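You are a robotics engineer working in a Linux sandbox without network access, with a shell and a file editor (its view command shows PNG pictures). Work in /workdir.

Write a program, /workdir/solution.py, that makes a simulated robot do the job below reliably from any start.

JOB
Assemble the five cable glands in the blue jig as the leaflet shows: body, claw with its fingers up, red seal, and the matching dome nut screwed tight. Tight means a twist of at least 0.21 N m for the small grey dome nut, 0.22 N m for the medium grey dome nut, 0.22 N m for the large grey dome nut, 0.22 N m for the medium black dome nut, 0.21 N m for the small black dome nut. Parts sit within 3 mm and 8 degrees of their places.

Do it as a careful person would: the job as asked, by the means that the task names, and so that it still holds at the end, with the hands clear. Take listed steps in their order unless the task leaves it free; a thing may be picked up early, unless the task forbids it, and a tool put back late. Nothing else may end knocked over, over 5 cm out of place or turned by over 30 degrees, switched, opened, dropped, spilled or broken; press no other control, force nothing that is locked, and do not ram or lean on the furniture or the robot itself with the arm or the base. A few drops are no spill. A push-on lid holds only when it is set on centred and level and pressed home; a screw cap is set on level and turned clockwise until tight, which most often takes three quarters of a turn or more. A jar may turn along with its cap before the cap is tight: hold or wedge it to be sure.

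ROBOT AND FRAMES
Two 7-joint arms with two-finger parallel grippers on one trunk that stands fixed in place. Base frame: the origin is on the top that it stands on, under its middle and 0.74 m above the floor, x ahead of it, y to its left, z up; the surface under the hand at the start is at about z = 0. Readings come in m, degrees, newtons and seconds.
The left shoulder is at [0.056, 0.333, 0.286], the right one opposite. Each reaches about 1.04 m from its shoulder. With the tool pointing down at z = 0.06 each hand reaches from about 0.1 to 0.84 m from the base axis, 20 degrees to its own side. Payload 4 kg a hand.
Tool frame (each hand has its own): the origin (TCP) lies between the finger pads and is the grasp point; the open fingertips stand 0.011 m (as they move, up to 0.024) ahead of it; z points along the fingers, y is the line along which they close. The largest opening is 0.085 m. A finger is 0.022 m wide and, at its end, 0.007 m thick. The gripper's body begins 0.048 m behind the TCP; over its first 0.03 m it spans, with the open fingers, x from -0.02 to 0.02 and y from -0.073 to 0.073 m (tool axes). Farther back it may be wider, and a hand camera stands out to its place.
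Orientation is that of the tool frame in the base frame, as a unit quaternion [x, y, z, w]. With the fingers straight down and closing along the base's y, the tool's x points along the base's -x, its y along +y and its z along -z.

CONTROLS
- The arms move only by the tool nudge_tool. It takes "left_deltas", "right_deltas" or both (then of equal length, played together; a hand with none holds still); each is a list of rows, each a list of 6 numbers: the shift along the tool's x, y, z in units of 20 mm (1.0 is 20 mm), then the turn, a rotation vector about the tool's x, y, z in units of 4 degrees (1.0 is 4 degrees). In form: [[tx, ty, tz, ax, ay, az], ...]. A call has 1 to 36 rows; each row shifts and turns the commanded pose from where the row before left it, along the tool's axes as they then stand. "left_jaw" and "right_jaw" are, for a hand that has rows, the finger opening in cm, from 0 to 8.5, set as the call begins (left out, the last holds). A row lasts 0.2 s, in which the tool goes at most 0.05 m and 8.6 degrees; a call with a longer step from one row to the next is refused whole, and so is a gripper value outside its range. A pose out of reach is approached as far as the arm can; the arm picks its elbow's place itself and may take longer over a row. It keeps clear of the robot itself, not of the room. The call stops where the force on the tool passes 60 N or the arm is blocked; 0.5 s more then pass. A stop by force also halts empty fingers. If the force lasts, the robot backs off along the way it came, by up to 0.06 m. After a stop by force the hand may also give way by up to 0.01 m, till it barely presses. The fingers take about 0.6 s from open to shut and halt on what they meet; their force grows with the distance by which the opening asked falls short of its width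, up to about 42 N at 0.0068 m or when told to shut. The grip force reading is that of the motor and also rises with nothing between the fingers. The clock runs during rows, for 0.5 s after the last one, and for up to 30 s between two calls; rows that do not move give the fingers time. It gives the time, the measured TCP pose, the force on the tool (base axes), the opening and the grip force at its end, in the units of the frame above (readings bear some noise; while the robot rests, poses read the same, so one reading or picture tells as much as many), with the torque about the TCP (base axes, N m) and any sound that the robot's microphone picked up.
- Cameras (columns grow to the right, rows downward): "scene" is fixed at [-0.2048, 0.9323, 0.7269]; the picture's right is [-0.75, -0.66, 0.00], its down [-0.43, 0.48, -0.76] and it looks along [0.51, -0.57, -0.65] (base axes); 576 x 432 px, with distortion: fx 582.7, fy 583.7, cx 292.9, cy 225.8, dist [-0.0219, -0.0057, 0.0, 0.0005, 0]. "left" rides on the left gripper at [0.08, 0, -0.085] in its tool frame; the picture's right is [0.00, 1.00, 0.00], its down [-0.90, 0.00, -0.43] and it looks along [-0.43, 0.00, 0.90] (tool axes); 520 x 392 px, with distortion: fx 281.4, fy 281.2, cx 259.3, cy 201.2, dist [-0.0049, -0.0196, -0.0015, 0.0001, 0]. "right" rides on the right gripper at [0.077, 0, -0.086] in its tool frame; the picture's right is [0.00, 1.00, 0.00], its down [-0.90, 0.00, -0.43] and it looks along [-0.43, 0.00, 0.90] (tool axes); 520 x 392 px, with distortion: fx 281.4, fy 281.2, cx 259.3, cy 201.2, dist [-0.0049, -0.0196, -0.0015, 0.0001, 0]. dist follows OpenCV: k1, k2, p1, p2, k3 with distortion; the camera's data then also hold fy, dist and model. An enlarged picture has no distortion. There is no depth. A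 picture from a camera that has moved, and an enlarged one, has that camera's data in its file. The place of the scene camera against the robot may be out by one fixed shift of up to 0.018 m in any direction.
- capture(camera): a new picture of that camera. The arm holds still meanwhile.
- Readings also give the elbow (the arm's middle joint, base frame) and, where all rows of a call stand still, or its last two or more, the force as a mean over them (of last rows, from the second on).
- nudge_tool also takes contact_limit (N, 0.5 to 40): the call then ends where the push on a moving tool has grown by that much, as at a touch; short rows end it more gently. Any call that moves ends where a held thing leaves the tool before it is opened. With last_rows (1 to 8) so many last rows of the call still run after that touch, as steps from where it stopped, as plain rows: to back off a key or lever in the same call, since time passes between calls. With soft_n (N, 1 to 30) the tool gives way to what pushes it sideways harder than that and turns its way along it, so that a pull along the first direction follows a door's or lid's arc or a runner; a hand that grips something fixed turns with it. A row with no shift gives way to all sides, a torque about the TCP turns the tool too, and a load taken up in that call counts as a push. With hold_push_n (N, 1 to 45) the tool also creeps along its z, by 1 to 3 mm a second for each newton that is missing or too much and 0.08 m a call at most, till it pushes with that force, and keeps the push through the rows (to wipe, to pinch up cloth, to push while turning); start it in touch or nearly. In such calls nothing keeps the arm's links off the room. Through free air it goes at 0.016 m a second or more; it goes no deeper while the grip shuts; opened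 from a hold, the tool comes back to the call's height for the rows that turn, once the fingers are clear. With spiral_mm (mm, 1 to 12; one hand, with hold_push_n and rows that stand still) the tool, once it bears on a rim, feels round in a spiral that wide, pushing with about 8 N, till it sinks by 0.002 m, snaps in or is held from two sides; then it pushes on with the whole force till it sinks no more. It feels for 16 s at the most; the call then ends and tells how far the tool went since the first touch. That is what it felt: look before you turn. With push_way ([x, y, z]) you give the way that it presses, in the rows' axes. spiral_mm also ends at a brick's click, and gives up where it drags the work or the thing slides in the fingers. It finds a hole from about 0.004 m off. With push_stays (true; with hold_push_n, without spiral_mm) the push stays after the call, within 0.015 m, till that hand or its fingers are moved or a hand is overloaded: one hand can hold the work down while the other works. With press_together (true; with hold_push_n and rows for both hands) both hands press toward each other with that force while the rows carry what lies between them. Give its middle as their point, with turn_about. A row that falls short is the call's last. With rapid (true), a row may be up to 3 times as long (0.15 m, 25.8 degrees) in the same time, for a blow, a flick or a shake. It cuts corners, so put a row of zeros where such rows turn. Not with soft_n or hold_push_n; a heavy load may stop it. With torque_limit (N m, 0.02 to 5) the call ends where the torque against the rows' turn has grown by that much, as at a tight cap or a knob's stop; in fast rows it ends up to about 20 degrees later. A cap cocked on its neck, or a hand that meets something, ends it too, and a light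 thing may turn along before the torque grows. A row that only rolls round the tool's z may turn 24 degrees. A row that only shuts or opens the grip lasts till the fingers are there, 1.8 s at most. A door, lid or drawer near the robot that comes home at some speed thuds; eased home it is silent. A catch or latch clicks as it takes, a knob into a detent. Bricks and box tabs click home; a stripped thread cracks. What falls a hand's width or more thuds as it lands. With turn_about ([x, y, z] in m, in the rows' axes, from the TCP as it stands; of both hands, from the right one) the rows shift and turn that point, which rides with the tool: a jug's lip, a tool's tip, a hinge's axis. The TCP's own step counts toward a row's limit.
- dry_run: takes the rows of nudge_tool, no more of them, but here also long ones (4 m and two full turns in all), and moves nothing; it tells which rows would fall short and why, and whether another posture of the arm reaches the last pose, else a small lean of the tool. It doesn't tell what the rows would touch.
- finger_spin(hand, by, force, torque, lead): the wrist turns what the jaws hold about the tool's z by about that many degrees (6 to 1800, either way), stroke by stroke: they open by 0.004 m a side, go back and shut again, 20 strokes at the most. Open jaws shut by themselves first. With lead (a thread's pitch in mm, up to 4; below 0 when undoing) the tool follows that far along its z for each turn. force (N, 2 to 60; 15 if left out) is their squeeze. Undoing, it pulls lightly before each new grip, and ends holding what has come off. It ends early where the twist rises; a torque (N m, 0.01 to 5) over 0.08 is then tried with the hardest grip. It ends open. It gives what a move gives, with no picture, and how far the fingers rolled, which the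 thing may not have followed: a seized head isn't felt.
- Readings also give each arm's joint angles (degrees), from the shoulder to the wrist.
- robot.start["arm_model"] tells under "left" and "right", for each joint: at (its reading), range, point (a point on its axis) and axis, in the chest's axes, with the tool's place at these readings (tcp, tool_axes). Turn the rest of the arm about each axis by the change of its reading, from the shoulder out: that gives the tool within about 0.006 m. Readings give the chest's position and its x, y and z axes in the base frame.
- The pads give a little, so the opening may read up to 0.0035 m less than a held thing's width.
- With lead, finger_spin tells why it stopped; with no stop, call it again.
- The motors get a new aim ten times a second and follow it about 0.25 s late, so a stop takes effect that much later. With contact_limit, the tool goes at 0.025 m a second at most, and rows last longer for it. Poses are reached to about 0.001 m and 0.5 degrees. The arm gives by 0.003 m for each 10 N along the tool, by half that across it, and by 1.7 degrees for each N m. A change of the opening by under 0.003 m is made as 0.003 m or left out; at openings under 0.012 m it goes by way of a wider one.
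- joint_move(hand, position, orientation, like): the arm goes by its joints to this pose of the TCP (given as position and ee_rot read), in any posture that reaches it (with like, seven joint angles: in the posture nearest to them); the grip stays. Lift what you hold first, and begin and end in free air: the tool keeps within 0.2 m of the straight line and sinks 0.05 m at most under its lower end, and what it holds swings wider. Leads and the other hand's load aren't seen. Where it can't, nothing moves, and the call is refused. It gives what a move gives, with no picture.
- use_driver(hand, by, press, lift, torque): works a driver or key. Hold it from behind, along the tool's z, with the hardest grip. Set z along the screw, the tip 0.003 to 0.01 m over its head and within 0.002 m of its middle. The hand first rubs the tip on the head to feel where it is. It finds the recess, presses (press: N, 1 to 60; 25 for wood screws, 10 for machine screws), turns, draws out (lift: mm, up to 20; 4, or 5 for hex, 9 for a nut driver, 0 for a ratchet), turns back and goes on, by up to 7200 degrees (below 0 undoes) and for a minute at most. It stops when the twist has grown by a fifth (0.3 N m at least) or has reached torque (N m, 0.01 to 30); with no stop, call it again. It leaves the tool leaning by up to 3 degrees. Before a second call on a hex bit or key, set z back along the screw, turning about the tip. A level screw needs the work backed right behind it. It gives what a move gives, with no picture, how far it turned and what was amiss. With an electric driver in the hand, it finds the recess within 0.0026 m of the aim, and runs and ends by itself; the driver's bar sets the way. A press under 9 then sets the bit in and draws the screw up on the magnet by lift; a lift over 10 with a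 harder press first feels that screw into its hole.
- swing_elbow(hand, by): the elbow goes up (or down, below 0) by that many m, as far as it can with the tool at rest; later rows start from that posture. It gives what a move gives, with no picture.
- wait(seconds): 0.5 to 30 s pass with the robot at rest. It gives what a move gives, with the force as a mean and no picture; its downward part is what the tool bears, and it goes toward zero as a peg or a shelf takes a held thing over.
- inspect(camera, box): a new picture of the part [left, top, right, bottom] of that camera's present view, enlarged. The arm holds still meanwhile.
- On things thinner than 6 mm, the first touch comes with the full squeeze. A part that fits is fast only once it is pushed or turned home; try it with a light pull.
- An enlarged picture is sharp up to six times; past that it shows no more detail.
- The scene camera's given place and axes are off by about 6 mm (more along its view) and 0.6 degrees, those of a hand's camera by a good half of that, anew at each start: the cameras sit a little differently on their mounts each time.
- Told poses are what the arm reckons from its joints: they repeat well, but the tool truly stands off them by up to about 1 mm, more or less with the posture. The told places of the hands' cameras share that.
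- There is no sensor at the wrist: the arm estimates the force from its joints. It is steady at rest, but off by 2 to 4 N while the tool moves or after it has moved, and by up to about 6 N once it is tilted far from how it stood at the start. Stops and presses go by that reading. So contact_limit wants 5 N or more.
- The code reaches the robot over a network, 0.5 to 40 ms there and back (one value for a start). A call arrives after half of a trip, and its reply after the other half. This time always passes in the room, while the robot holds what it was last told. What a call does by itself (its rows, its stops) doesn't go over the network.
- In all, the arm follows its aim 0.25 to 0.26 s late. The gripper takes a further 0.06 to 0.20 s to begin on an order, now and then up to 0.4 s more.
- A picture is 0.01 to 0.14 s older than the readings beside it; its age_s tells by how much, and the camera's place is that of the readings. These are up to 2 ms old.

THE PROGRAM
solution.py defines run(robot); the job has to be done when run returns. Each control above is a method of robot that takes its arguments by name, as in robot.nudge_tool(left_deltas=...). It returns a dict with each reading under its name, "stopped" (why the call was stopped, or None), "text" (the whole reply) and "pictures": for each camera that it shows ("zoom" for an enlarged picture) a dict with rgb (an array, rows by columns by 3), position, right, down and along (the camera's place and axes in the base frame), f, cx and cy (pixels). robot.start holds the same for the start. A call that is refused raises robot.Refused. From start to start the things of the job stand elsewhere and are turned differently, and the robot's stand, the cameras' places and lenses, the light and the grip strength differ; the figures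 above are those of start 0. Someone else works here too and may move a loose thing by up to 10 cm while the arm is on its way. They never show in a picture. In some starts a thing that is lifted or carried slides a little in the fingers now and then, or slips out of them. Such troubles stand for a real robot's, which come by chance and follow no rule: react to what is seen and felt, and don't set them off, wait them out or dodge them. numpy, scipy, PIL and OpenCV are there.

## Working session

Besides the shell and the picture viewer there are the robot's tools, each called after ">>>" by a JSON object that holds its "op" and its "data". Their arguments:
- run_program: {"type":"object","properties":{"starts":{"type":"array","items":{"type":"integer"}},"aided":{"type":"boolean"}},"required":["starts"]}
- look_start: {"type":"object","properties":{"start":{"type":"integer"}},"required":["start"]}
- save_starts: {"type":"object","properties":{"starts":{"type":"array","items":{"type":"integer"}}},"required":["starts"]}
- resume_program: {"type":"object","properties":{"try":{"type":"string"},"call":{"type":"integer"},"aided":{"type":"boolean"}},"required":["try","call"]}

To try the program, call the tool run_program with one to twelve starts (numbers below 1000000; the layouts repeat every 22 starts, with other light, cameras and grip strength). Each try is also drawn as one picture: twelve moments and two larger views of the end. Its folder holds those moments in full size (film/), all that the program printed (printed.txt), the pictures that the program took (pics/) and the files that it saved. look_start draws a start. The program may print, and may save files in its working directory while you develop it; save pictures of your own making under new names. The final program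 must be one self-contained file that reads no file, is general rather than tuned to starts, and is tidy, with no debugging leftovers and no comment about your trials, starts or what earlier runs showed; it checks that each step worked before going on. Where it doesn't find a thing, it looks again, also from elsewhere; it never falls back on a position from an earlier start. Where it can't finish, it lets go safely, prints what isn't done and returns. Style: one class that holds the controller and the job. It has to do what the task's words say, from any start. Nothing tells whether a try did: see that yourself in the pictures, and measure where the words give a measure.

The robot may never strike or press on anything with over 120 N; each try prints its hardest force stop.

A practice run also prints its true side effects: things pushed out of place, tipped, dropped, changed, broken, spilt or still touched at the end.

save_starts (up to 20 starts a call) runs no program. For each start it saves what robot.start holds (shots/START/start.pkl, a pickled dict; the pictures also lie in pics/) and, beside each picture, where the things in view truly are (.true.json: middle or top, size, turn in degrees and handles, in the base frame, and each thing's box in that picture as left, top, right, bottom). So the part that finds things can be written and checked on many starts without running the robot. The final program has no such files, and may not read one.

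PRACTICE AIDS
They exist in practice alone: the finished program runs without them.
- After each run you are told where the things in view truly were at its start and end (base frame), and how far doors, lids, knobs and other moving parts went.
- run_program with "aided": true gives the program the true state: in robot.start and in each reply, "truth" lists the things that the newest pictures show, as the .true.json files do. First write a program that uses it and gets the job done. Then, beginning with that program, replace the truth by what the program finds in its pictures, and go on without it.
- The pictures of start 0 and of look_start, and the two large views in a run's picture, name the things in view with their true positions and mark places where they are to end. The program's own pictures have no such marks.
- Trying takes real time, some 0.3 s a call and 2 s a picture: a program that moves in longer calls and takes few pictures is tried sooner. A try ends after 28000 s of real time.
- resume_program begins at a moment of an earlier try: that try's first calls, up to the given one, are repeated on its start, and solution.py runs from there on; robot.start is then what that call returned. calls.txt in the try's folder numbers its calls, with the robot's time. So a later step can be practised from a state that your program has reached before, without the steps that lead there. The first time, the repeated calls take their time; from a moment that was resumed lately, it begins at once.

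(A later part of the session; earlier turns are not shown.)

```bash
                centre, rotation, _ = fit([view], lambda eye: part.trace, part.centre, part.turn, sweep)
                other = fit([view], lambda eye: part.trace, centre, rotation, nearby)
                best = other if other[2] > best[2] + 0.05 else best
        centre, rotation, score = best
        slide = np.linalg.norm(centre - part.centre + skin(part.kind, part.size) @ (rotation - part.turn).T, axis=1).max()
        self.note("  track", "%.2f" % score, "%.1f" % (slide * 1000), *([(centre - part.centre) @ turn * 1000, Rotation.from_matrix(rotation @ part.turn.T).as_rotvec(degrees=True) @ turn, "w %.1f" % ((self.state["left_grip_width"] - part.width) * 1000)] if slide > 0.001 or score < 0.5 else []))
        if score < 0.4:
            slide = 0.005
        elif slide < 0.001:
            slide = 0.0
        else:
            look = turn.T @ (centre - position), turn.T @ rotation
            part.grasp, part.look = (part.grasp[0] + look[0] - part.look[0], look[1]), look
        part.centre, part.turn, part.slid = position + turn @ part.grasp[0], turn @ part.grasp[1], part.slid + slide
        return slide

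    def carry_height(self):
        tops = [part.centre[2] + HEIGHT[part.kind] for pocket in self.pockets for part in pocket.stack]
        return max([HEIGHT["body"]] + tops) + 0.012

    def carry(self, position, turn):
        """Takes the held part to a pose, low over the other things. Returns why it stopped short, or None."""
        hull = self.hull()
        lowest = (self.aim[0] + hull[:, :3] @ self.aim[1].T)[:, 2].min()
        start = self.aim[0] + max(self.carry_height() - lowest, 0) * UP
        for extra, pace in product((0, 0.04, 0.1, 0.2), (1, 0.3, 3)):
            lifted = start + extra * UP, self.aim[1]
            way = arc(lifted, (position + extra * UP, turn), pace) or [lifted]
            gaps = self.clearance(*stacked(way), hull)
            if np.isfinite(joints_for(*stacked(way))[1]).all() and gaps.min() > min(0.008, gaps[0] - 0.001, gaps[-1] - 0.001):
                self.note("  carry", extra, pace, len(way), "gap %.3f" % gaps.min())
                return self.follow(between(self.aim, lifted, 0.02) + way + between(way[-1], (position, turn)))
        self.note("  carry by joints")
        return self.move(start + 0.06 * UP, step=0.02) or self.fly(position + 0.06 * UP, turn) or self.move(position)

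    def release(self):
        part, self.held = self.held, None
        self.grip(part.width + 0.01)
        self.rise()

    def mislay(self, part):
        """Notes that a part is somewhere near its last place, in an unknown attitude."""
        self.note("  MISLAID", part.kind, part.size, part.centre, self.state["stopped"])
        self.held, self.parts, self.strays = None, without(self.parts, part), without(self.strays, part) + [part]

    def set_down(self):
        """Puts the held part on a free spot of the table."""
        part = self.held
        for _ in range(5):
            position, turn = self.plan_rest(part) or (self.aim[0] * [1, 1, 0], self.aim[1])
            trouble = self.carry(position + self.carry_height() * UP, turn)
            slide = self.track()
            if slide is None:
                return self.mislay(part)
            if not trouble and slide < 0.002:
                break
        left = self.lower(position * [1, 1, 0] + (position[2] - 0.0005) * UP, self.carry_height())
        slide = self.track()
        self.release()
        if slide is None or slide > 0.003 or left > 0.004 or tilt_of(part.turn) > 5 or any(part is stray for stray in self.strays):
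            return self.mislay(part)
        part.centre, part.turn = part.centre * [1, 1, 0], yawed(np.degrees(np.arctan2(part.turn[1, 0], part.turn[0, 0])))
        self.parts.append(part)

    def aside(self, position, turn, support):
        """A place near a tool pose from which the camera looks as straight down on the support as it can."""
        offset = (position + turn @ self.mount.eye - support.centre) * [1, 1, 0]
        places = position - offset * np.linspace(0.8, 0, 7)[:, None]
        far_edge = support.centre * [1, 1, 0] + 0.03 * UP + (girth(support) + 0.008) * unit(offset)
        cut_off = project(self.mount, (far_edge - places) @ turn)[:, 1] < 5
        cost = self.strain([(place, turn) for place in places], self.held.width, rises=(0,))
        return places[int(np.argmin(np.minimum(cost, 99) - np.arange(7)[::-1] / 2 + 20 * cut_off))]

    def insert(self, pocket):
        """Puts the held part in its place in the pocket and lets go, or else sets it down."""
        part = self.held
        support = {"body": pocket, "seal": pocket.stack and pocket.stack[-1]}.get(part.kind) or pocket.stack[0]
        for _ in range(4):
            strain, rotation = self.plan_seat(part, part.grasp, pocket)
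            if not np.isfinite(strain) or part.slid > 0.0025:
                break
            position, turn = tool_pose(part.grasp, support.centre * [1, 1, 0] + self.carry_height() * UP, rotation)
            trouble = self.carry(self.aside(position, turn, support), turn)
            slide = self.track()
            if slide is None:
                return self.mislay(part)
            if trouble or slide:
                continue
            self.note("  aside", "%.0f" % np.degrees(np.arccos(unit(self.aim[0] + turn @ self.mount.eye - support.centre - 0.03 * UP)[2])))
            if self.refine(support, self.view_of(support, [pocket, part] + pocket.stack), 0.002) < 0.45 and not pocket.in_doubt:
                pocket.in_doubt = True
                break
            foot = support.centre * [1, 1, 0] + (SEAT[part.kind] + DROP[part.kind]) * UP
            position, turn = tool_pose(part.grasp, foot, rotation)
            self.move(position + (self.carry_height() - foot[2]) * UP, turn)
            self.lower(position, MOUTH[part.kind] - foot[2] + (0.015 if part.kind in HEXAGONAL else 0.005))
            slide = self.track([pocket] + pocket.stack)
            if slide is None or part.centre[2] < MOUTH[part.kind] - 0.001 and (tilt_of(part.turn) < 8 or part.kind == "nut"):
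                self.release()
                part.centre, part.turn = foot - DROP[part.kind] * UP, rotation
                return pocket.stack.append(part) if self.seated(part, pocket) else self.mislay(part)
            pocket.in_doubt = True
        return self.set_down()

    def seated(self, part, pocket):
        """Whether a slanting picture shows a part level in its place."""
        view = self.view_of(part, [pocket] + pocket.stack)
        centre, _, level = fit([view], outline_of(part), part.centre, part.turn, level_freedoms(part, 0.003))
        _, turn, leaning = fit([view], outline_of(part), part.centre, part.turn,
                               level_freedoms(part, 0.004)[:2] + [swing((1, 0, 0), 10), swing((0, 1, 0), 10)])
        self.note("  seated", part.kind, part.size, "%.2f" % level, (centre - part.centre) @ self.aim[1][:, :2] * 1000, "tilt %.1f" % tilt_of(turn), "%.2f" % leaning)
        return level > 0.45 and np.linalg.norm(centre - part.centre) < 0.0023 and (tilt_of(turn) < 6 or leaning < level + 0.02)

    # ---- screwing

    def plan_stroke(self, pocket, nut):
        """Lean, starting yaw and sweep of the best clockwise stroke on the nut's flats, or None."""
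        flat = np.degrees(np.arctan2(nut.turn[1, 0], nut.turn[0, 0])) + 90
        yaws = flat - np.arange(0, 360, 10)
        options = []
        for lean in (0, 12, -12, 18, -18, 24, -24):
            poses = [tool_pose(grasp_of(nut, yaw, lean), nut.centre * [1, 1, 0] + (SEAT["nut"] - 0.006) * UP, nut.turn)
                     for yaw in yaws]
            cost = self.strain(poses, grip_width(nut) * 1.155 + 0.008, pocket.stack, rises=(0,))
            for first, sweep in product(range(0, 36, 6), (60, 120, 180)):
                worst = np.roll(cost, -first)[:sweep // 10 + 1].max()
                options.append((worst + 300 / sweep + (lean / 15) ** 2, lean, yaws[first], sweep))
        best = min(options)
        self.note("  stroke", best)
        return best[1:] if np.isfinite(best[0]) else None

    def tighten(self, pocket):
        """Screws the nut down, stroke by stroke, until two strokes in a row end at the twist. Returns whether so."""
        nut = pocket.stack[-1]
        plan = self.plan_stroke(pocket, nut)
        if not plan:
            return False
        lean, first, sweep = plan
        clear = grip_width(nut) * 1.155 + 0.008
        grasp, turned, stops = grasp_of(nut, 0, lean), 0.0, 0
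        grasp = grasp[0], facing(0, lean).T

        def pose_at(yaw):
            foot = nut.centre * [1, 1, 0] + (SEAT["nut"] - PITCH * min(turned, TRAVEL) / 360) * UP
            return tool_pose(grasp, foot, yawed(yaw))

        def swept(start, end, step):
            count = int(abs(end - start) / (step if lean == 0 else min(step, 8)) + 0.999)
            return [pose_at(yaw) for yaw in np.linspace(start, end, count + 1)]

        position, turn = pose_at(first)
        self.grip(clear)
        self.fly(position + HOVER * UP, turn)
        self.lower(position, 0.025)
        start = first
        while stops < 2 and turned < 2 * TRAVEL:
            self.grip(grip_width(nut) - SQUEEZE["nut"])
            width = self.state["left_grip_width"] - grip_width(nut)
            options = {"hold_push_n": 5} if turned < 180 else {}
            step = 4 if stops else 8 if turned + sweep > TRAVEL - 180 or turned < 180 else 16
            stopped = self.follow(swept(start, first - sweep, step)[1:], torque_limit=TWIST, **options)
            end = first - sweep / 2 + wrap(yaw_of(self.pose()[1]) - first + sweep / 2)
            turned += start - end
            stops = stops + 1 if stopped else 0
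            self.note("  turn", round(turned), "w %.1f" % (width * 1000), "z %.1f" % ((self.pose()[0] - pose_at(end)[0])[2] * 1000), (self.pose()[0] - pose_at(end)[0])[:2] * 1000, self.state["left_contact_force"], self.state["left_ft_torque"][2], stopped and stopped[:40])
            if options:
                self.aim = self.pose()
            self.grip(clear)
            start = end + 60 * ((first + 3 - end) // 60)
            if stops < 2:
                self.follow(swept(end, start, 22))
                self.aim = (self.aim[0] + self.pose()[0]) / 2, self.aim[1]
        self.rise()
        nut.centre[2], nut.turn = SEAT["nut"] - PITCH * TRAVEL / 360, yawed(end - 90)
        return self.seated(nut, pocket) and stops == 2

    # ---- the whole job

    def takes(self, pocket, part):
        """Whether a part is what the pocket needs next."""
        return (pocket.size, KINDS[len(pocket.stack):][:1]) == (part.size, (part.kind,)) and (
            part.kind not in HEXAGONAL or part.black == pocket.black)

    def make_room(self, part):
        """Moves the nearest other loose part away from one that the fingers can't get at."""
        others = sorted(without(self.parts, part), key=lambda other: np.linalg.norm(other.centre - part.centre))
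        for other in others[:2]:
            plan = np.linalg.norm(other.centre - part.centre) < 0.09 and self.plan_grasp(other)
            if plan:
                self.clutter.append((middle_of(part)[:2], 0.02, 0.0))
                return self.pick(other, plan) and self.set_down()
        return None

    def recover(self, part):
        """One step toward having a mislaid part in its place or upright on the table."""
        points = [middle_of(part)] + sorted(self.lookouts(), key=lambda point: np.linalg.norm(point - part.centre))
        if any(self.examine(part, point) for point in points):
            self.parts = [other for other in self.parts if np.linalg.norm(middle_of(other) - middle_of(part)) > 0.008]
            seats = [(pocket.centre + SEAT[part.kind] * UP, pocket.stack) for pocket in self.pockets if self.takes(pocket, part)]
            for foot, group in seats + [(part.centre * [1, 1, 0], self.parts)]:
                if tilt_of(part.turn) < 6 and np.linalg.norm(part.centre - foot) < 0.0025:
                    part.centre[2], part.turn = foot[2], yawed(np.degrees(np.arctan2(part.turn[1, 0], part.turn[0, 0])))
                    group.append(part)
                    self.note("RECOVERED", part.kind, part.size, part.centre)
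                    break
            else:
                plan = self.plan_rescue(part)
                if not plan:
                    self.make_room(part)
                elif self.pick(part, plan):
                    self.set_down()
                return
        self.strays = without(self.strays, part)

    def advance(self, pocket):
        """One try at the next step for a pocket."""
        if pocket.in_doubt and pocket.stack:
            part = pocket.stack[-1]
            if self.face(middle_of(part), 0.16, slant=30) and not self.seated(part, pocket):
                self.mislay(pocket.stack.pop())
            pocket.in_doubt = False
        elif len(pocket.stack) == len(KINDS):
            pocket.tight = self.tighten(pocket)
            self.note("TIGHT", pocket.size, pocket.black, pocket.tight)
        else:
            kind = KINDS[len(pocket.stack)]
            wanted = SimpleNamespace(kind=kind, size=pocket.size, black=pocket.black and kind in HEXAGONAL,
                                     centre=pocket.centre, turn=np.eye(3))
            part = self.locate(wanted)
            plan = part and self.plan_grasp(part, pocket)
            if not part:
                pocket.tries += TRIES // 3
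                self.mislay(wanted)
            elif not plan:
                self.make_room(part)
            elif self.pick(part, plan):
                self.insert(pocket) if plan.direct else self.set_down()
            self.note("STEP", kind, pocket.size, pocket.black, len(pocket.stack) > KINDS.index(kind))

    def assemble(self):
        self.park_right_arm()
        self.find_jig()
        self.calibrate()
        self.survey()
        self.work()
        self.rise(0.08)

    def work(self):
        rescues = 0
        while True:
            unfinished = [pocket for pocket in self.pockets if not pocket.tight and pocket.tries < TRIES]
            if self.strays and rescues < 8:
                rescues += 1
                self.recover(self.strays[-1])
            elif unfinished:
                rescues, self.strays = 0, []
                pocket = min(unfinished, key=lambda pocket: (len(pocket.stack) % len(KINDS), -pocket.size))
                pocket.tries += 1
                self.advance(pocket)
            else:
                break
E
sed -i 's/^CLEAR_OF_FINGERS = 0.12/CLEAR_OF_FINGERS = 0.12\nTRIES = 24/' src/a_head.py
cat > note.py <<'E'

    def note(self, *items):
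        with open("log.txt", "a") as f:
            print("%.0f" % self.state["t"], *[np.round(i, 4 if i.size and np.abs(i).max() < 0.9 and i.size > 3 else 2 if i.size and np.abs(i).max() > 0.9 else 3).tolist() if isinstance(i, (np.ndarray, np.floating)) else i for i in items], file=f)

    def dump(self, part, view):
        import pickle
        keep = lambda t: SimpleNamespace(kind=t.kind, size=t.size, black=t.black, centre=t.centre.copy(), turn=t.turn.copy())
        with open("views.pkl", "ab") as f:
            pickle.dump(dict(t=self.state["t"], part=keep(part), picture=dict(view.picture), error=self.camera_error, state={k: v for k, v in self.state.items() if k.startswith("left")},
                             things=[keep(t) for t in self.things()], jig=self.jig, boards=self.boards), f)
E
cat > exp.py <<'E'


def run(robot):
    GlandAssembler(robot).assemble()
E
cat > build.sh <<'E'
#!/bin/sh
cd /workdir; cat src/[a-f]_*.py note.py ${1:-exp.py} > solution.py; python3 -c "import ast;ast.parse(open('solution.py').read())"
E
python3 - <<'E'
s=open('/workdir/mock.py').read()
s=s.replace("S['fit']=lambda view,outline,centre,turn,freedoms,hidden=None:(hidden and hidden(centre[None]+[[0,0,0.01]]),","S['fit']=lambda views,outline,centre,turn,freedoms:(views[0].hidden(centre[None]+[[0,0,0.01]]),")
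s=s.replace("v.rgb=picture['rgb']; return v","v.rgb=picture['rgb']; v.hidden=lambda p:0; return v").replace("if 'FAILED' in l","if 'MISLAID' in l or 'joints' in l")
open('/workdir/mock.py','w').write(s)
E
./build.sh && (python3 mock.py 0 1 2 3 4 5 6 7 8 9 10 & python3 mock.py 11 12 13 14 15 16 17 18 19 20 21; wait) 2>&1 | cut -c1-320 | awk '!/placed 20 tight 5.*\[\]/' | head -40
```

```text
(no output)
```

```bash
cd /workdir && ls && wc -l src/*.py note.py exp.py && cat build.sh && cat src/a_head.py src/b_vis.py
```

```text
base.py
build.sh
cam4.npy
dev.py
e1.py
e10.py
e11.py
e12.py
e13.py
e14.py
e2.py
e3.py
e4.py
e5.py
e6.py
e7.py
e8.py
e9.py
exp.py
jigs.json
lg.py
mock.py
mont.py
note.py
pairs.py
pics
pl.py
runs
scenecams.pkl
shots
solution.py
src
src_020
src_021
start0
t1.py
t2.py
t3.py
t4.py
t5.py
t6.py
t7.py
t8.py
t9.py
vis.py
   54 src/a_head.py
  311 src/b_vis.py
  253 src/c_find.py
  144 src/d_arm.py
  217 src/e_job.py
  592 src/f_job.py
   11 note.py
    4 exp.py
 1586 total
#!/bin/sh
cd /workdir; cat src/[a-f]_*.py note.py ${1:-exp.py} > solution.py; python3 -c "import ast;ast.parse(open('solution.py').read())"
"""Assemble five cable glands in their jig with the left arm and its hand camera."""
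from contextlib import suppress
from functools import lru_cache, partial
from itertools import product
from types import SimpleNamespace

import cv2
import numpy as np
from scipy.fft import fft2, ifft2
from scipy.optimize import least_squares
from scipy.spatial.transform import Rotation

UP = np.array([0.0, 0.0, 1.0])

# Part dimensions in m, for the small, medium and large size.
ACROSS_FLATS = (0.033, 0.042, 0.052)
NECK = (0.013, 0.0175, 0.02225)
BORE = (0.0105, 0.015, 0.01975)
RING = (0.010, 0.0145, 0.0195)
HOLE = (0.0051, 0.0078, 0.0109)
RECESS = (0.0039, 0.0067, 0.0097)
CLAW_FINGERS = (11, 17, 23)
DOME = 0.005
RIM = 0.022
HEIGHT = {"body": 0.030, "claw": 0.018, "seal": 0.016, "nut": 0.025}
KINDS = ("body", "claw", "seal", "nut")
HEXAGONAL = ("body", "nut")

# Height of each part's foot in the jig (the nut's as it is set on), and the height at which it meets what takes it.
SEAT = {"body": 0.006, "claw": 0.026, "seal": 0.032, "nut": 0.033}
MOUTH = {"body": 0.0115, "claw": 0.035, "seal": 0.042, "nut": 0.0375}

# How a part is gripped: height of the fingertips over its foot, squeeze, and height over its seat where it is let go.
TIP = {"body": 0.0185, "claw": 0.008, "seal": 0.0098, "nut": 0.004}
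SQUEEZE = {"body": 0.006, "claw": 0.0045, "seal": 0.006, "nut": 0.008}
DROP = {"body": 0.002, "claw": 0.0035, "seal": 0.0035, "nut": 0.001}

# The nut's thread: pitch in m, turn from set on to tight in degrees, and the twist in N m at which turning ends.
PITCH, TRAVEL, TWIST = 0.0015, 1450, 0.45

# The jig's pockets from the grey end on: size, whether the gland is black, offset along the row.
POCKETS = ((0, False, 0.153), (1, False, 0.0785), (2, False, 0.0), (1, True, -0.0785), (0, True, -0.153))

# The left arm.
SHOULDER = np.array([0.06, 0.33, 0.2857])
UPPER_ARM, FOREARM, HAND = 0.4208, 0.3143, 0.3095
OPEN = 0.085
HOVER = 0.045
TOUCH = 8
CLEAR_OF_FINGERS = 0.12
TRIES = 24

# The boards that carry the leaflets.
BOARD_SLOPE, BOARD_DEPTH, BOARD_HEIGHT = np.radians(60), 0.2, 0.27


# ---------------------------------------------------------------- geometry

def unit(v):
    return v / np.maximum(np.linalg.norm(v, axis=-1, keepdims=True), 1e-12)


def spin(vector):
    """Rotation matrix of a rotation vector in radians."""
    return cv2.Rodrigues(np.asarray(vector, float))[0]


def yawed(degrees):
    return spin(UP * np.radians(degrees))


def wrap(angle, period=360.0):
    return (angle + period / 2) % period - period / 2


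def hex_radius(x, y):
    x, y = np.abs(x), np.abs(y)
    return np.maximum(x, 0.5 * x + 0.8660254 * y)


def shape(kind, size):
    """A thing in its own frame: solids (inner, outer, bottom, top) and edges (radius, height), round and hexagonal."""
    flat, neck, bore, ring = ACROSS_FLATS[size] / 2, NECK[size], BORE[size], RING[size]
    wall, hole = ring - 0.0027, HOLE[size]
    form = SimpleNamespace(tubes=[], hexagons=[], circles=[], underside=[], loops=[], dome=None)
    if kind == "pocket":
        form.hexagons = [(flat + 0.0016, flat + 0.0046, 0.004, RIM)]
        form.loops = [(flat + 0.0046, RIM), (flat + 0.0016, RIM), (flat + 0.0005, RIM - 0.0015)]
    elif kind == "body":
        form.tubes = [(wall, neck, 0, 0.020), (bore, neck, 0.016, 0.030)]
        form.hexagons = [(neck, flat, 0.0093, 0.0163)]
        form.circles = [(neck, 0.030), (bore, 0.030), (neck, 0.0163)]
        form.underside = [(neck, 0), (wall, 0), (neck, 0.0093)]
        form.loops = [(flat, 0.0163), (flat, 0.0093)]
    elif kind == "claw":
        form.tubes = [(wall, ring, 0, 0.018)]
        form.circles = [(ring - 0.0003, 0.018), (wall, 0.018), (ring, 0), (wall, 0)]
    elif kind == "seal":
        form.tubes = [(0, wall - 0.001, 0, 0.012), (0, ring, 0.012, 0.016)]
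        form.circles = [(ring - 0.0002, 0.0155), (RECESS[size], 0.016), (wall - 0.001, 0)]
        form.underside = [(ring - 0.0002, 0.0123)]
    else:
        form.tubes = [(neck, flat - 0.0005, 0.013, 0.020), (hole, flat - 0.003, 0.0225, 0.025)]
        form.hexagons = [(neck, flat, 0, 0.013)]
        form.circles = [(hole + 0.0002, 0.025), (hole, 0.022)]
        form.underside = [(neck + 0.0003, 0)]
        form.loops = [(flat, 0.0132), (flat, 0)]
        form.dome = (flat - 0.0003 - DOME, 0.025 - DOME)
    return form


def inside(form, points, slack=3e-4):
    x, y, z = points[..., 0], points[..., 1], points[..., 2]
    r = np.hypot(x, y)
    hit = np.zeros(r.shape, bool)
    for solids, extent in ((form.tubes, r), (form.hexagons, hex_radius(x, y))):
        for inner, outer, low, high in solids:
            hit |= (extent > inner + slack) & (extent < outer - slack) & (z > low + slack) & (z < high - slack)
    if form.dome:
        radius, height = form.dome
        hit |= np.hypot(r - radius, z - height) < DOME - slack
    return hit


def line(start, end, step):
    count = max(2, int(np.linalg.norm(end - start) / step))
    points = start + (end - start) * ((np.arange(count) + 0.5) / count)[:, None]
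    return points, np.tile(unit(end - start), (count, 1))


def circle(radius, z, step):
    a = np.linspace(0, 2 * np.pi, max(12, int(2 * np.pi * radius / step)), endpoint=False)
    return (np.c_[radius * np.cos(a), radius * np.sin(a), np.full(len(a), z)],
            np.c_[-np.sin(a), np.cos(a), np.zeros(len(a))])


def hex_corners(flat, z):
    a = np.radians(np.arange(30, 391, 60))
    return np.c_[np.cos(a), np.sin(a), 0 * a] * flat / 0.8660254 + z * UP


def joined(curves):
    return tuple(np.vstack(column) for column in zip(*curves))


def edges_of(form, eye, step):
    """All edges and silhouettes of a form seen from eye, hidden ones too, each as points and tangents."""
    curves = [circle(radius, z, step) for radius, z in form.circles + form.underside * bool(unit(eye)[2] < 0.4)]
    for flat, z in form.loops:
        corners = hex_corners(flat, z)
        curves.append(joined(line(corners[i], corners[i + 1], step) for i in range(6)))
    if form.dome:
        rim, along = circle(*form.dome, step * form.dome[0] / (form.dome[0] + DOME))
        outward, sight = unit(rim * [1, 1, 0]), unit(eye - rim)
        rise = np.arctan2(-(sight * outward).sum(1), sight[:, 2])[:, None]
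        far = (rise[:, 0] > -0.15) & (rise[:, 0] < 1.6)
        curves.append(((rim + DOME * (np.cos(rise) * outward + np.sin(rise) * UP))[far], along[far]))
    distance, bearing = np.hypot(*eye[:2]), np.arctan2(eye[1], eye[0])
    if distance > max(0.05, 0.3 * abs(eye[2])):
        for _, flat, low, high in form.hexagons:
            curves.append(joined(line(a, b, step) for a, b in zip(hex_corners(flat, low)[:6], hex_corners(flat, high))))
        for _, radius, low, high in form.tubes[:1 if form.dome else None]:
            sides = [radius * np.array([np.cos(a), np.sin(a), 0])
                     for a in bearing + np.arccos(radius / distance) * np.array([1, -1])]
            curves.append(joined(line(side + low * UP, side + high * UP, step) for side in sides))
    return curves


def covered(form, points, eye):
    rays = points[:, None] + unit(eye - points)[:, None] * np.arange(0.0008, 0.05, 0.0014)[:, None]
    return inside(form, rays).any(1)


def contour(kind, size, eye, step=0.001):
    """Points and tangents of the edges of a thing that show from eye, in the thing's own frame."""
    form = shape(kind, size)
    points, tangents = joined(edges_of(form, eye, step))
    seen = ~covered(form, points, eye)
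    return points[seen], tangents[seen]


@lru_cache(maxsize=None)
def skin(kind, size):
    """Points on the outside of a part, in its own frame."""
    form = shape(kind, size)
    rings = [circle(outer, z, outer / 3.9)[0] for _, outer, low, high in form.tubes for z in np.linspace(low, high, 5)]
    rings += [hex_corners(outer, z) for _, outer, low, high in form.hexagons for z in np.linspace(low, high, 5)]
    return np.vstack(rings)


def middle_of(part):
    return part.centre + HEIGHT[part.kind] / 2 * part.turn[:, 2]


def tilt_of(turn):
    return np.degrees(np.arccos(np.clip(turn[2, 2], -1, 1)))


# ---------------------------------------------------------------- pictures

def edge_field(rgb, valid=None):
    """Edge direction as a doubled angle, scaled to at most 1 for a plain edge; also the edge strength."""
    smooth = cv2.GaussianBlur(np.sqrt(rgb + 6), (0, 0), 0.8)
    dx, dy = cv2.Sobel(smooth, -1, 1, 0) / 8, cv2.Sobel(smooth, -1, 0, 1) / 8
    xx, yy, xy = (dx * dx).mean(2), (dy * dy).mean(2), (dx * dy).mean(2)
    floor = 5 * np.quantile((xx + yy)[valid], 0.4) + 0.07 ** 2
    return (np.dstack([xx - yy, 2 * xy]) / (xx + yy + floor)[..., None]).astype(np.float32), np.dstack([xx, yy, xy])


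def make_camera(picture, error):
    """The camera of a picture, corrected by error: a shift and a turn in the camera's own axes."""
    axes = unit(np.array([picture["right"], picture["down"], picture["along"]], float))
    return SimpleNamespace(
        eye=np.array(picture["position"], float) + axes.T @ error[:3], axes=spin(error[3:]) @ axes,
        focus=np.array([picture["f"], picture.get("fy", picture["f"])]),
        centre=np.array([picture["cx"], picture["cy"]]), bend=picture.get("dist", [0, 0])[:2])


def make_view(picture, error=np.zeros(6)):
    view = make_camera(picture, error)
    view.picture, view.rgb = picture, np.asarray(picture["rgb"], np.float32)
    view.edges, view.tensor = edge_field(view.rgb)
    view.hidden = lambda points: np.zeros(len(points), bool)
    return view


def project(view, points):
    local = (points - view.eye) @ view.axes.T
    flat = local[..., :2] / np.maximum(local[..., 2:], 1e-3)
    r2 = np.minimum((flat ** 2).sum(-1, keepdims=True), 2.0)
    return flat * (1 + view.bend[0] * r2 + view.bend[1] * r2 ** 2) * view.focus + view.centre


def in_picture(view, pixels, border=2):
    return ((pixels >= border) & (pixels <= np.array(view.rgb.shape[1::-1]) - 1 - border)).all(-1)


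def on_plane(view, pixels, z):
    rays = np.c_[(np.atleast_2d(pixels) - view.centre) / view.focus, np.ones(len(np.atleast_2d(pixels)))] @ view.axes
    return view.eye + rays * (z - view.eye[2]) / np.minimum(rays[:, 2:], -0.2)


def sample(image, pixels):
    pixels = pixels.astype(np.float32)
    grid = pixels.reshape(-1, pixels.shape[-2], 2)
    return cv2.remap(image, grid, None, cv2.INTER_LINEAR).reshape(pixels.shape[:-1] + image.shape[2:])


def edge_normals(view, points, tangents):
    pixels = project(view, points)
    along = unit(project(view, points + 1e-4 * tangents) - pixels)
    return pixels, np.stack([along[..., 1], -along[..., 0]], -1)


def edge_response(view, pixels, normals):
    """How plainly an edge with the given normals shows at the pixels, from -1 to 1."""
    field = sample(view.edges, pixels)
    nx, ny = normals[..., 0], normals[..., 1]
    return field[..., 0] * (nx * nx - ny * ny) + field[..., 1] * 2 * nx * ny


def nearest_edges(view, pixels, normals, reach):
    """Offset along the normals to the strongest edge within reach pixels, and how plain that edge is."""
    steps = np.linspace(-reach, reach, 13)
    tensor = sample(view.tensor, pixels[:, None] + normals[:, None] * steps[:, None])
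    nx, ny = normals[:, :1], normals[:, 1:]
    strength = np.sqrt(np.maximum(tensor[..., 0] * nx * nx + tensor[..., 1] * ny * ny + 2 * tensor[..., 2] * nx * ny, 0))
    peak = strength.argmax(1)
    rows, k = np.arange(len(peak)), np.clip(peak, 1, 11)
    before, at, after = strength[rows, k - 1], strength[rows, k], strength[rows, k + 1]
    offset = steps[k] + (steps[1] - steps[0]) * np.clip((after - before) / (4 * at - 2 * before - 2 * after + 1e-9), -1, 1)
    plain = edge_response(view, pixels + normals * offset[:, None], normals)
    return offset, np.maximum(plain, 0) * (k == peak)


def shift(direction, reach):
    return np.r_[np.asarray(direction, float) * reach, 0, 0, 0]


def swing(axis, degrees, about=(0, 0, 0)):
    turn = np.asarray(axis, float) * np.radians(degrees)
    return np.r_[np.cross(about, turn), turn]


def level_freedoms(thing, reach, degrees=6):
    return [shift((1, 0, 0), reach), shift((0, 1, 0), reach)] + [swing(thing.turn[:, 2], degrees)] * (thing.kind in HEXAGONAL)


def outline_of(thing, step=0.001):
    return partial(contour, thing.kind, thing.size, step=step)


def shown_edges(view, outline, centre, turn):
    """The edges of a model that a view shows: points (from the centre) and tangents, their pixels and normals."""
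    points, tangents = (array @ turn.T for array in outline(turn.T @ (view.eye - centre)))
    pixels, normals = edge_normals(view, centre + points, tangents)
    shown = in_picture(view, pixels) & ~view.hidden(centre + points)
    return points[shown], tangents[shown], pixels[shown], normals[shown]


def summed_response(view, pixels, normals, offsets, spacing):
    """The edge response summed over the pixels, for each row of offsets along their normals."""
    reach = int(np.abs(offsets).max()) + 2
    along = normals[:, None] * np.arange(-reach, reach + 1)[:, None]
    profile = cv2.GaussianBlur(edge_response(view, pixels[:, None] + along, normals[:, None]),
                               (int(spacing) * 2 + 3, 1), 0.35 * spacing + 0.3)
    return profile[np.arange(len(pixels)), np.rint(offsets).astype(int) + reach].sum(1)


def fit(views, outline, centre, turn, freedoms):
    """Moves a model within the freedoms (shifts and swings about its centre) until its edges lie on the pictures'.

    outline(eye) gives the model's edges in its own frame. Up to four freedoms are searched from end to end,
    more are only followed downhill. Returns the centre, the rotation and the mean edge response.
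    """
    freedoms = np.array(freedoms)
    count = {1: 41, 2: 21, 3: 13, 4: 9}.get(len(freedoms), 0)
    trials = np.array(list(product(np.linspace(-1, 1, count), repeat=len(freedoms))), np.float32)
    scale, polishes = 1.0, 3 if count else 6
    while True:
        seen = []
        for view in views:
            points, _, pixels, normals = shown_edges(view, outline, centre, turn)
            if len(points) < 20:
                return centre, turn, 0.0
            moved = centre + points + 1e-2 * (freedoms[:, None, :3] + np.cross(freedoms[:, None, 3:], points))
            seen.append((view, pixels, normals, ((project(view, moved) - pixels) * normals).sum(-1) * 1e2))
        if not polishes:
            return centre, turn, float(np.mean([edge_response(*edges[:3]).mean() for edges in seen]))
        slopes = np.hstack([edges[3] for edges in seen])
        spacing = np.sqrt((slopes ** 2).mean(1)).max() * scale * 2 / (count - 1)
        if spacing > 0.5:
            response = sum(summed_response(*edges, trials @ (slope * scale).astype(np.float32), spacing) for *edges, slope in seen)
            step = scale * trials[response.argmax()]
            scale *= 2.6 / (count - 1)
        else:
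            offset, weight = np.hstack([nearest_edges(*edges[:3], max(3.0, polishes)) for edges in seen])
            weighted = slopes * weight / (1 + (offset / max(polishes - 2, 1)) ** 2)
            step = np.linalg.solve(weighted @ slopes.T + 10 * np.eye(len(slopes)), weighted @ offset)
            polishes -= 1
        move = step @ freedoms
        centre, turn = centre + move[:3], spin(move[3:]) @ turn


def traced(view, outline, centre, turn):
    """A model's edges, in its own frame, moved onto the plain edges that a picture shows near them."""
    points, tangents, pixels, normals = shown_edges(view, outline, centre, turn)
    offset, plain = nearest_edges(view, pixels, normals, 5.0)
    depth = (centre + points - view.eye) @ view.axes[2]
    points = points + (normals * (offset * depth)[:, None] / view.focus) @ view.axes[:2]
    return points[plain > 0.5] @ turn, tangents[plain > 0.5] @ turn


def finger_gaps(view, size, centre, turn, rings):
    """How plainly a claw's row of gaps shows along rings (radius, height) on it."""
    total, count = 0.0, 0
    for radius, height in rings:
        points = circle(radius, height, radius / 25)[0]
        pixels = project(view, centre + points @ turn.T)
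        shown = ~covered(shape("claw", size), points, turn.T @ (view.eye - centre)) & in_picture(view, pixels)
        shown &= ~view.hidden(centre + points @ turn.T)
        shade = np.log(sample(view.rgb, pixels).mean(1) + 8)[shown]
        wave = np.exp(1j * CLAW_FINGERS[size] * np.arctan2(points[shown, 1], points[shown, 0]))
        total, count = total + 2 * abs((shade - shade.sum() / max(len(shade), 1)) @ wave), count + len(shade)
    return total / max(count, 40)
```

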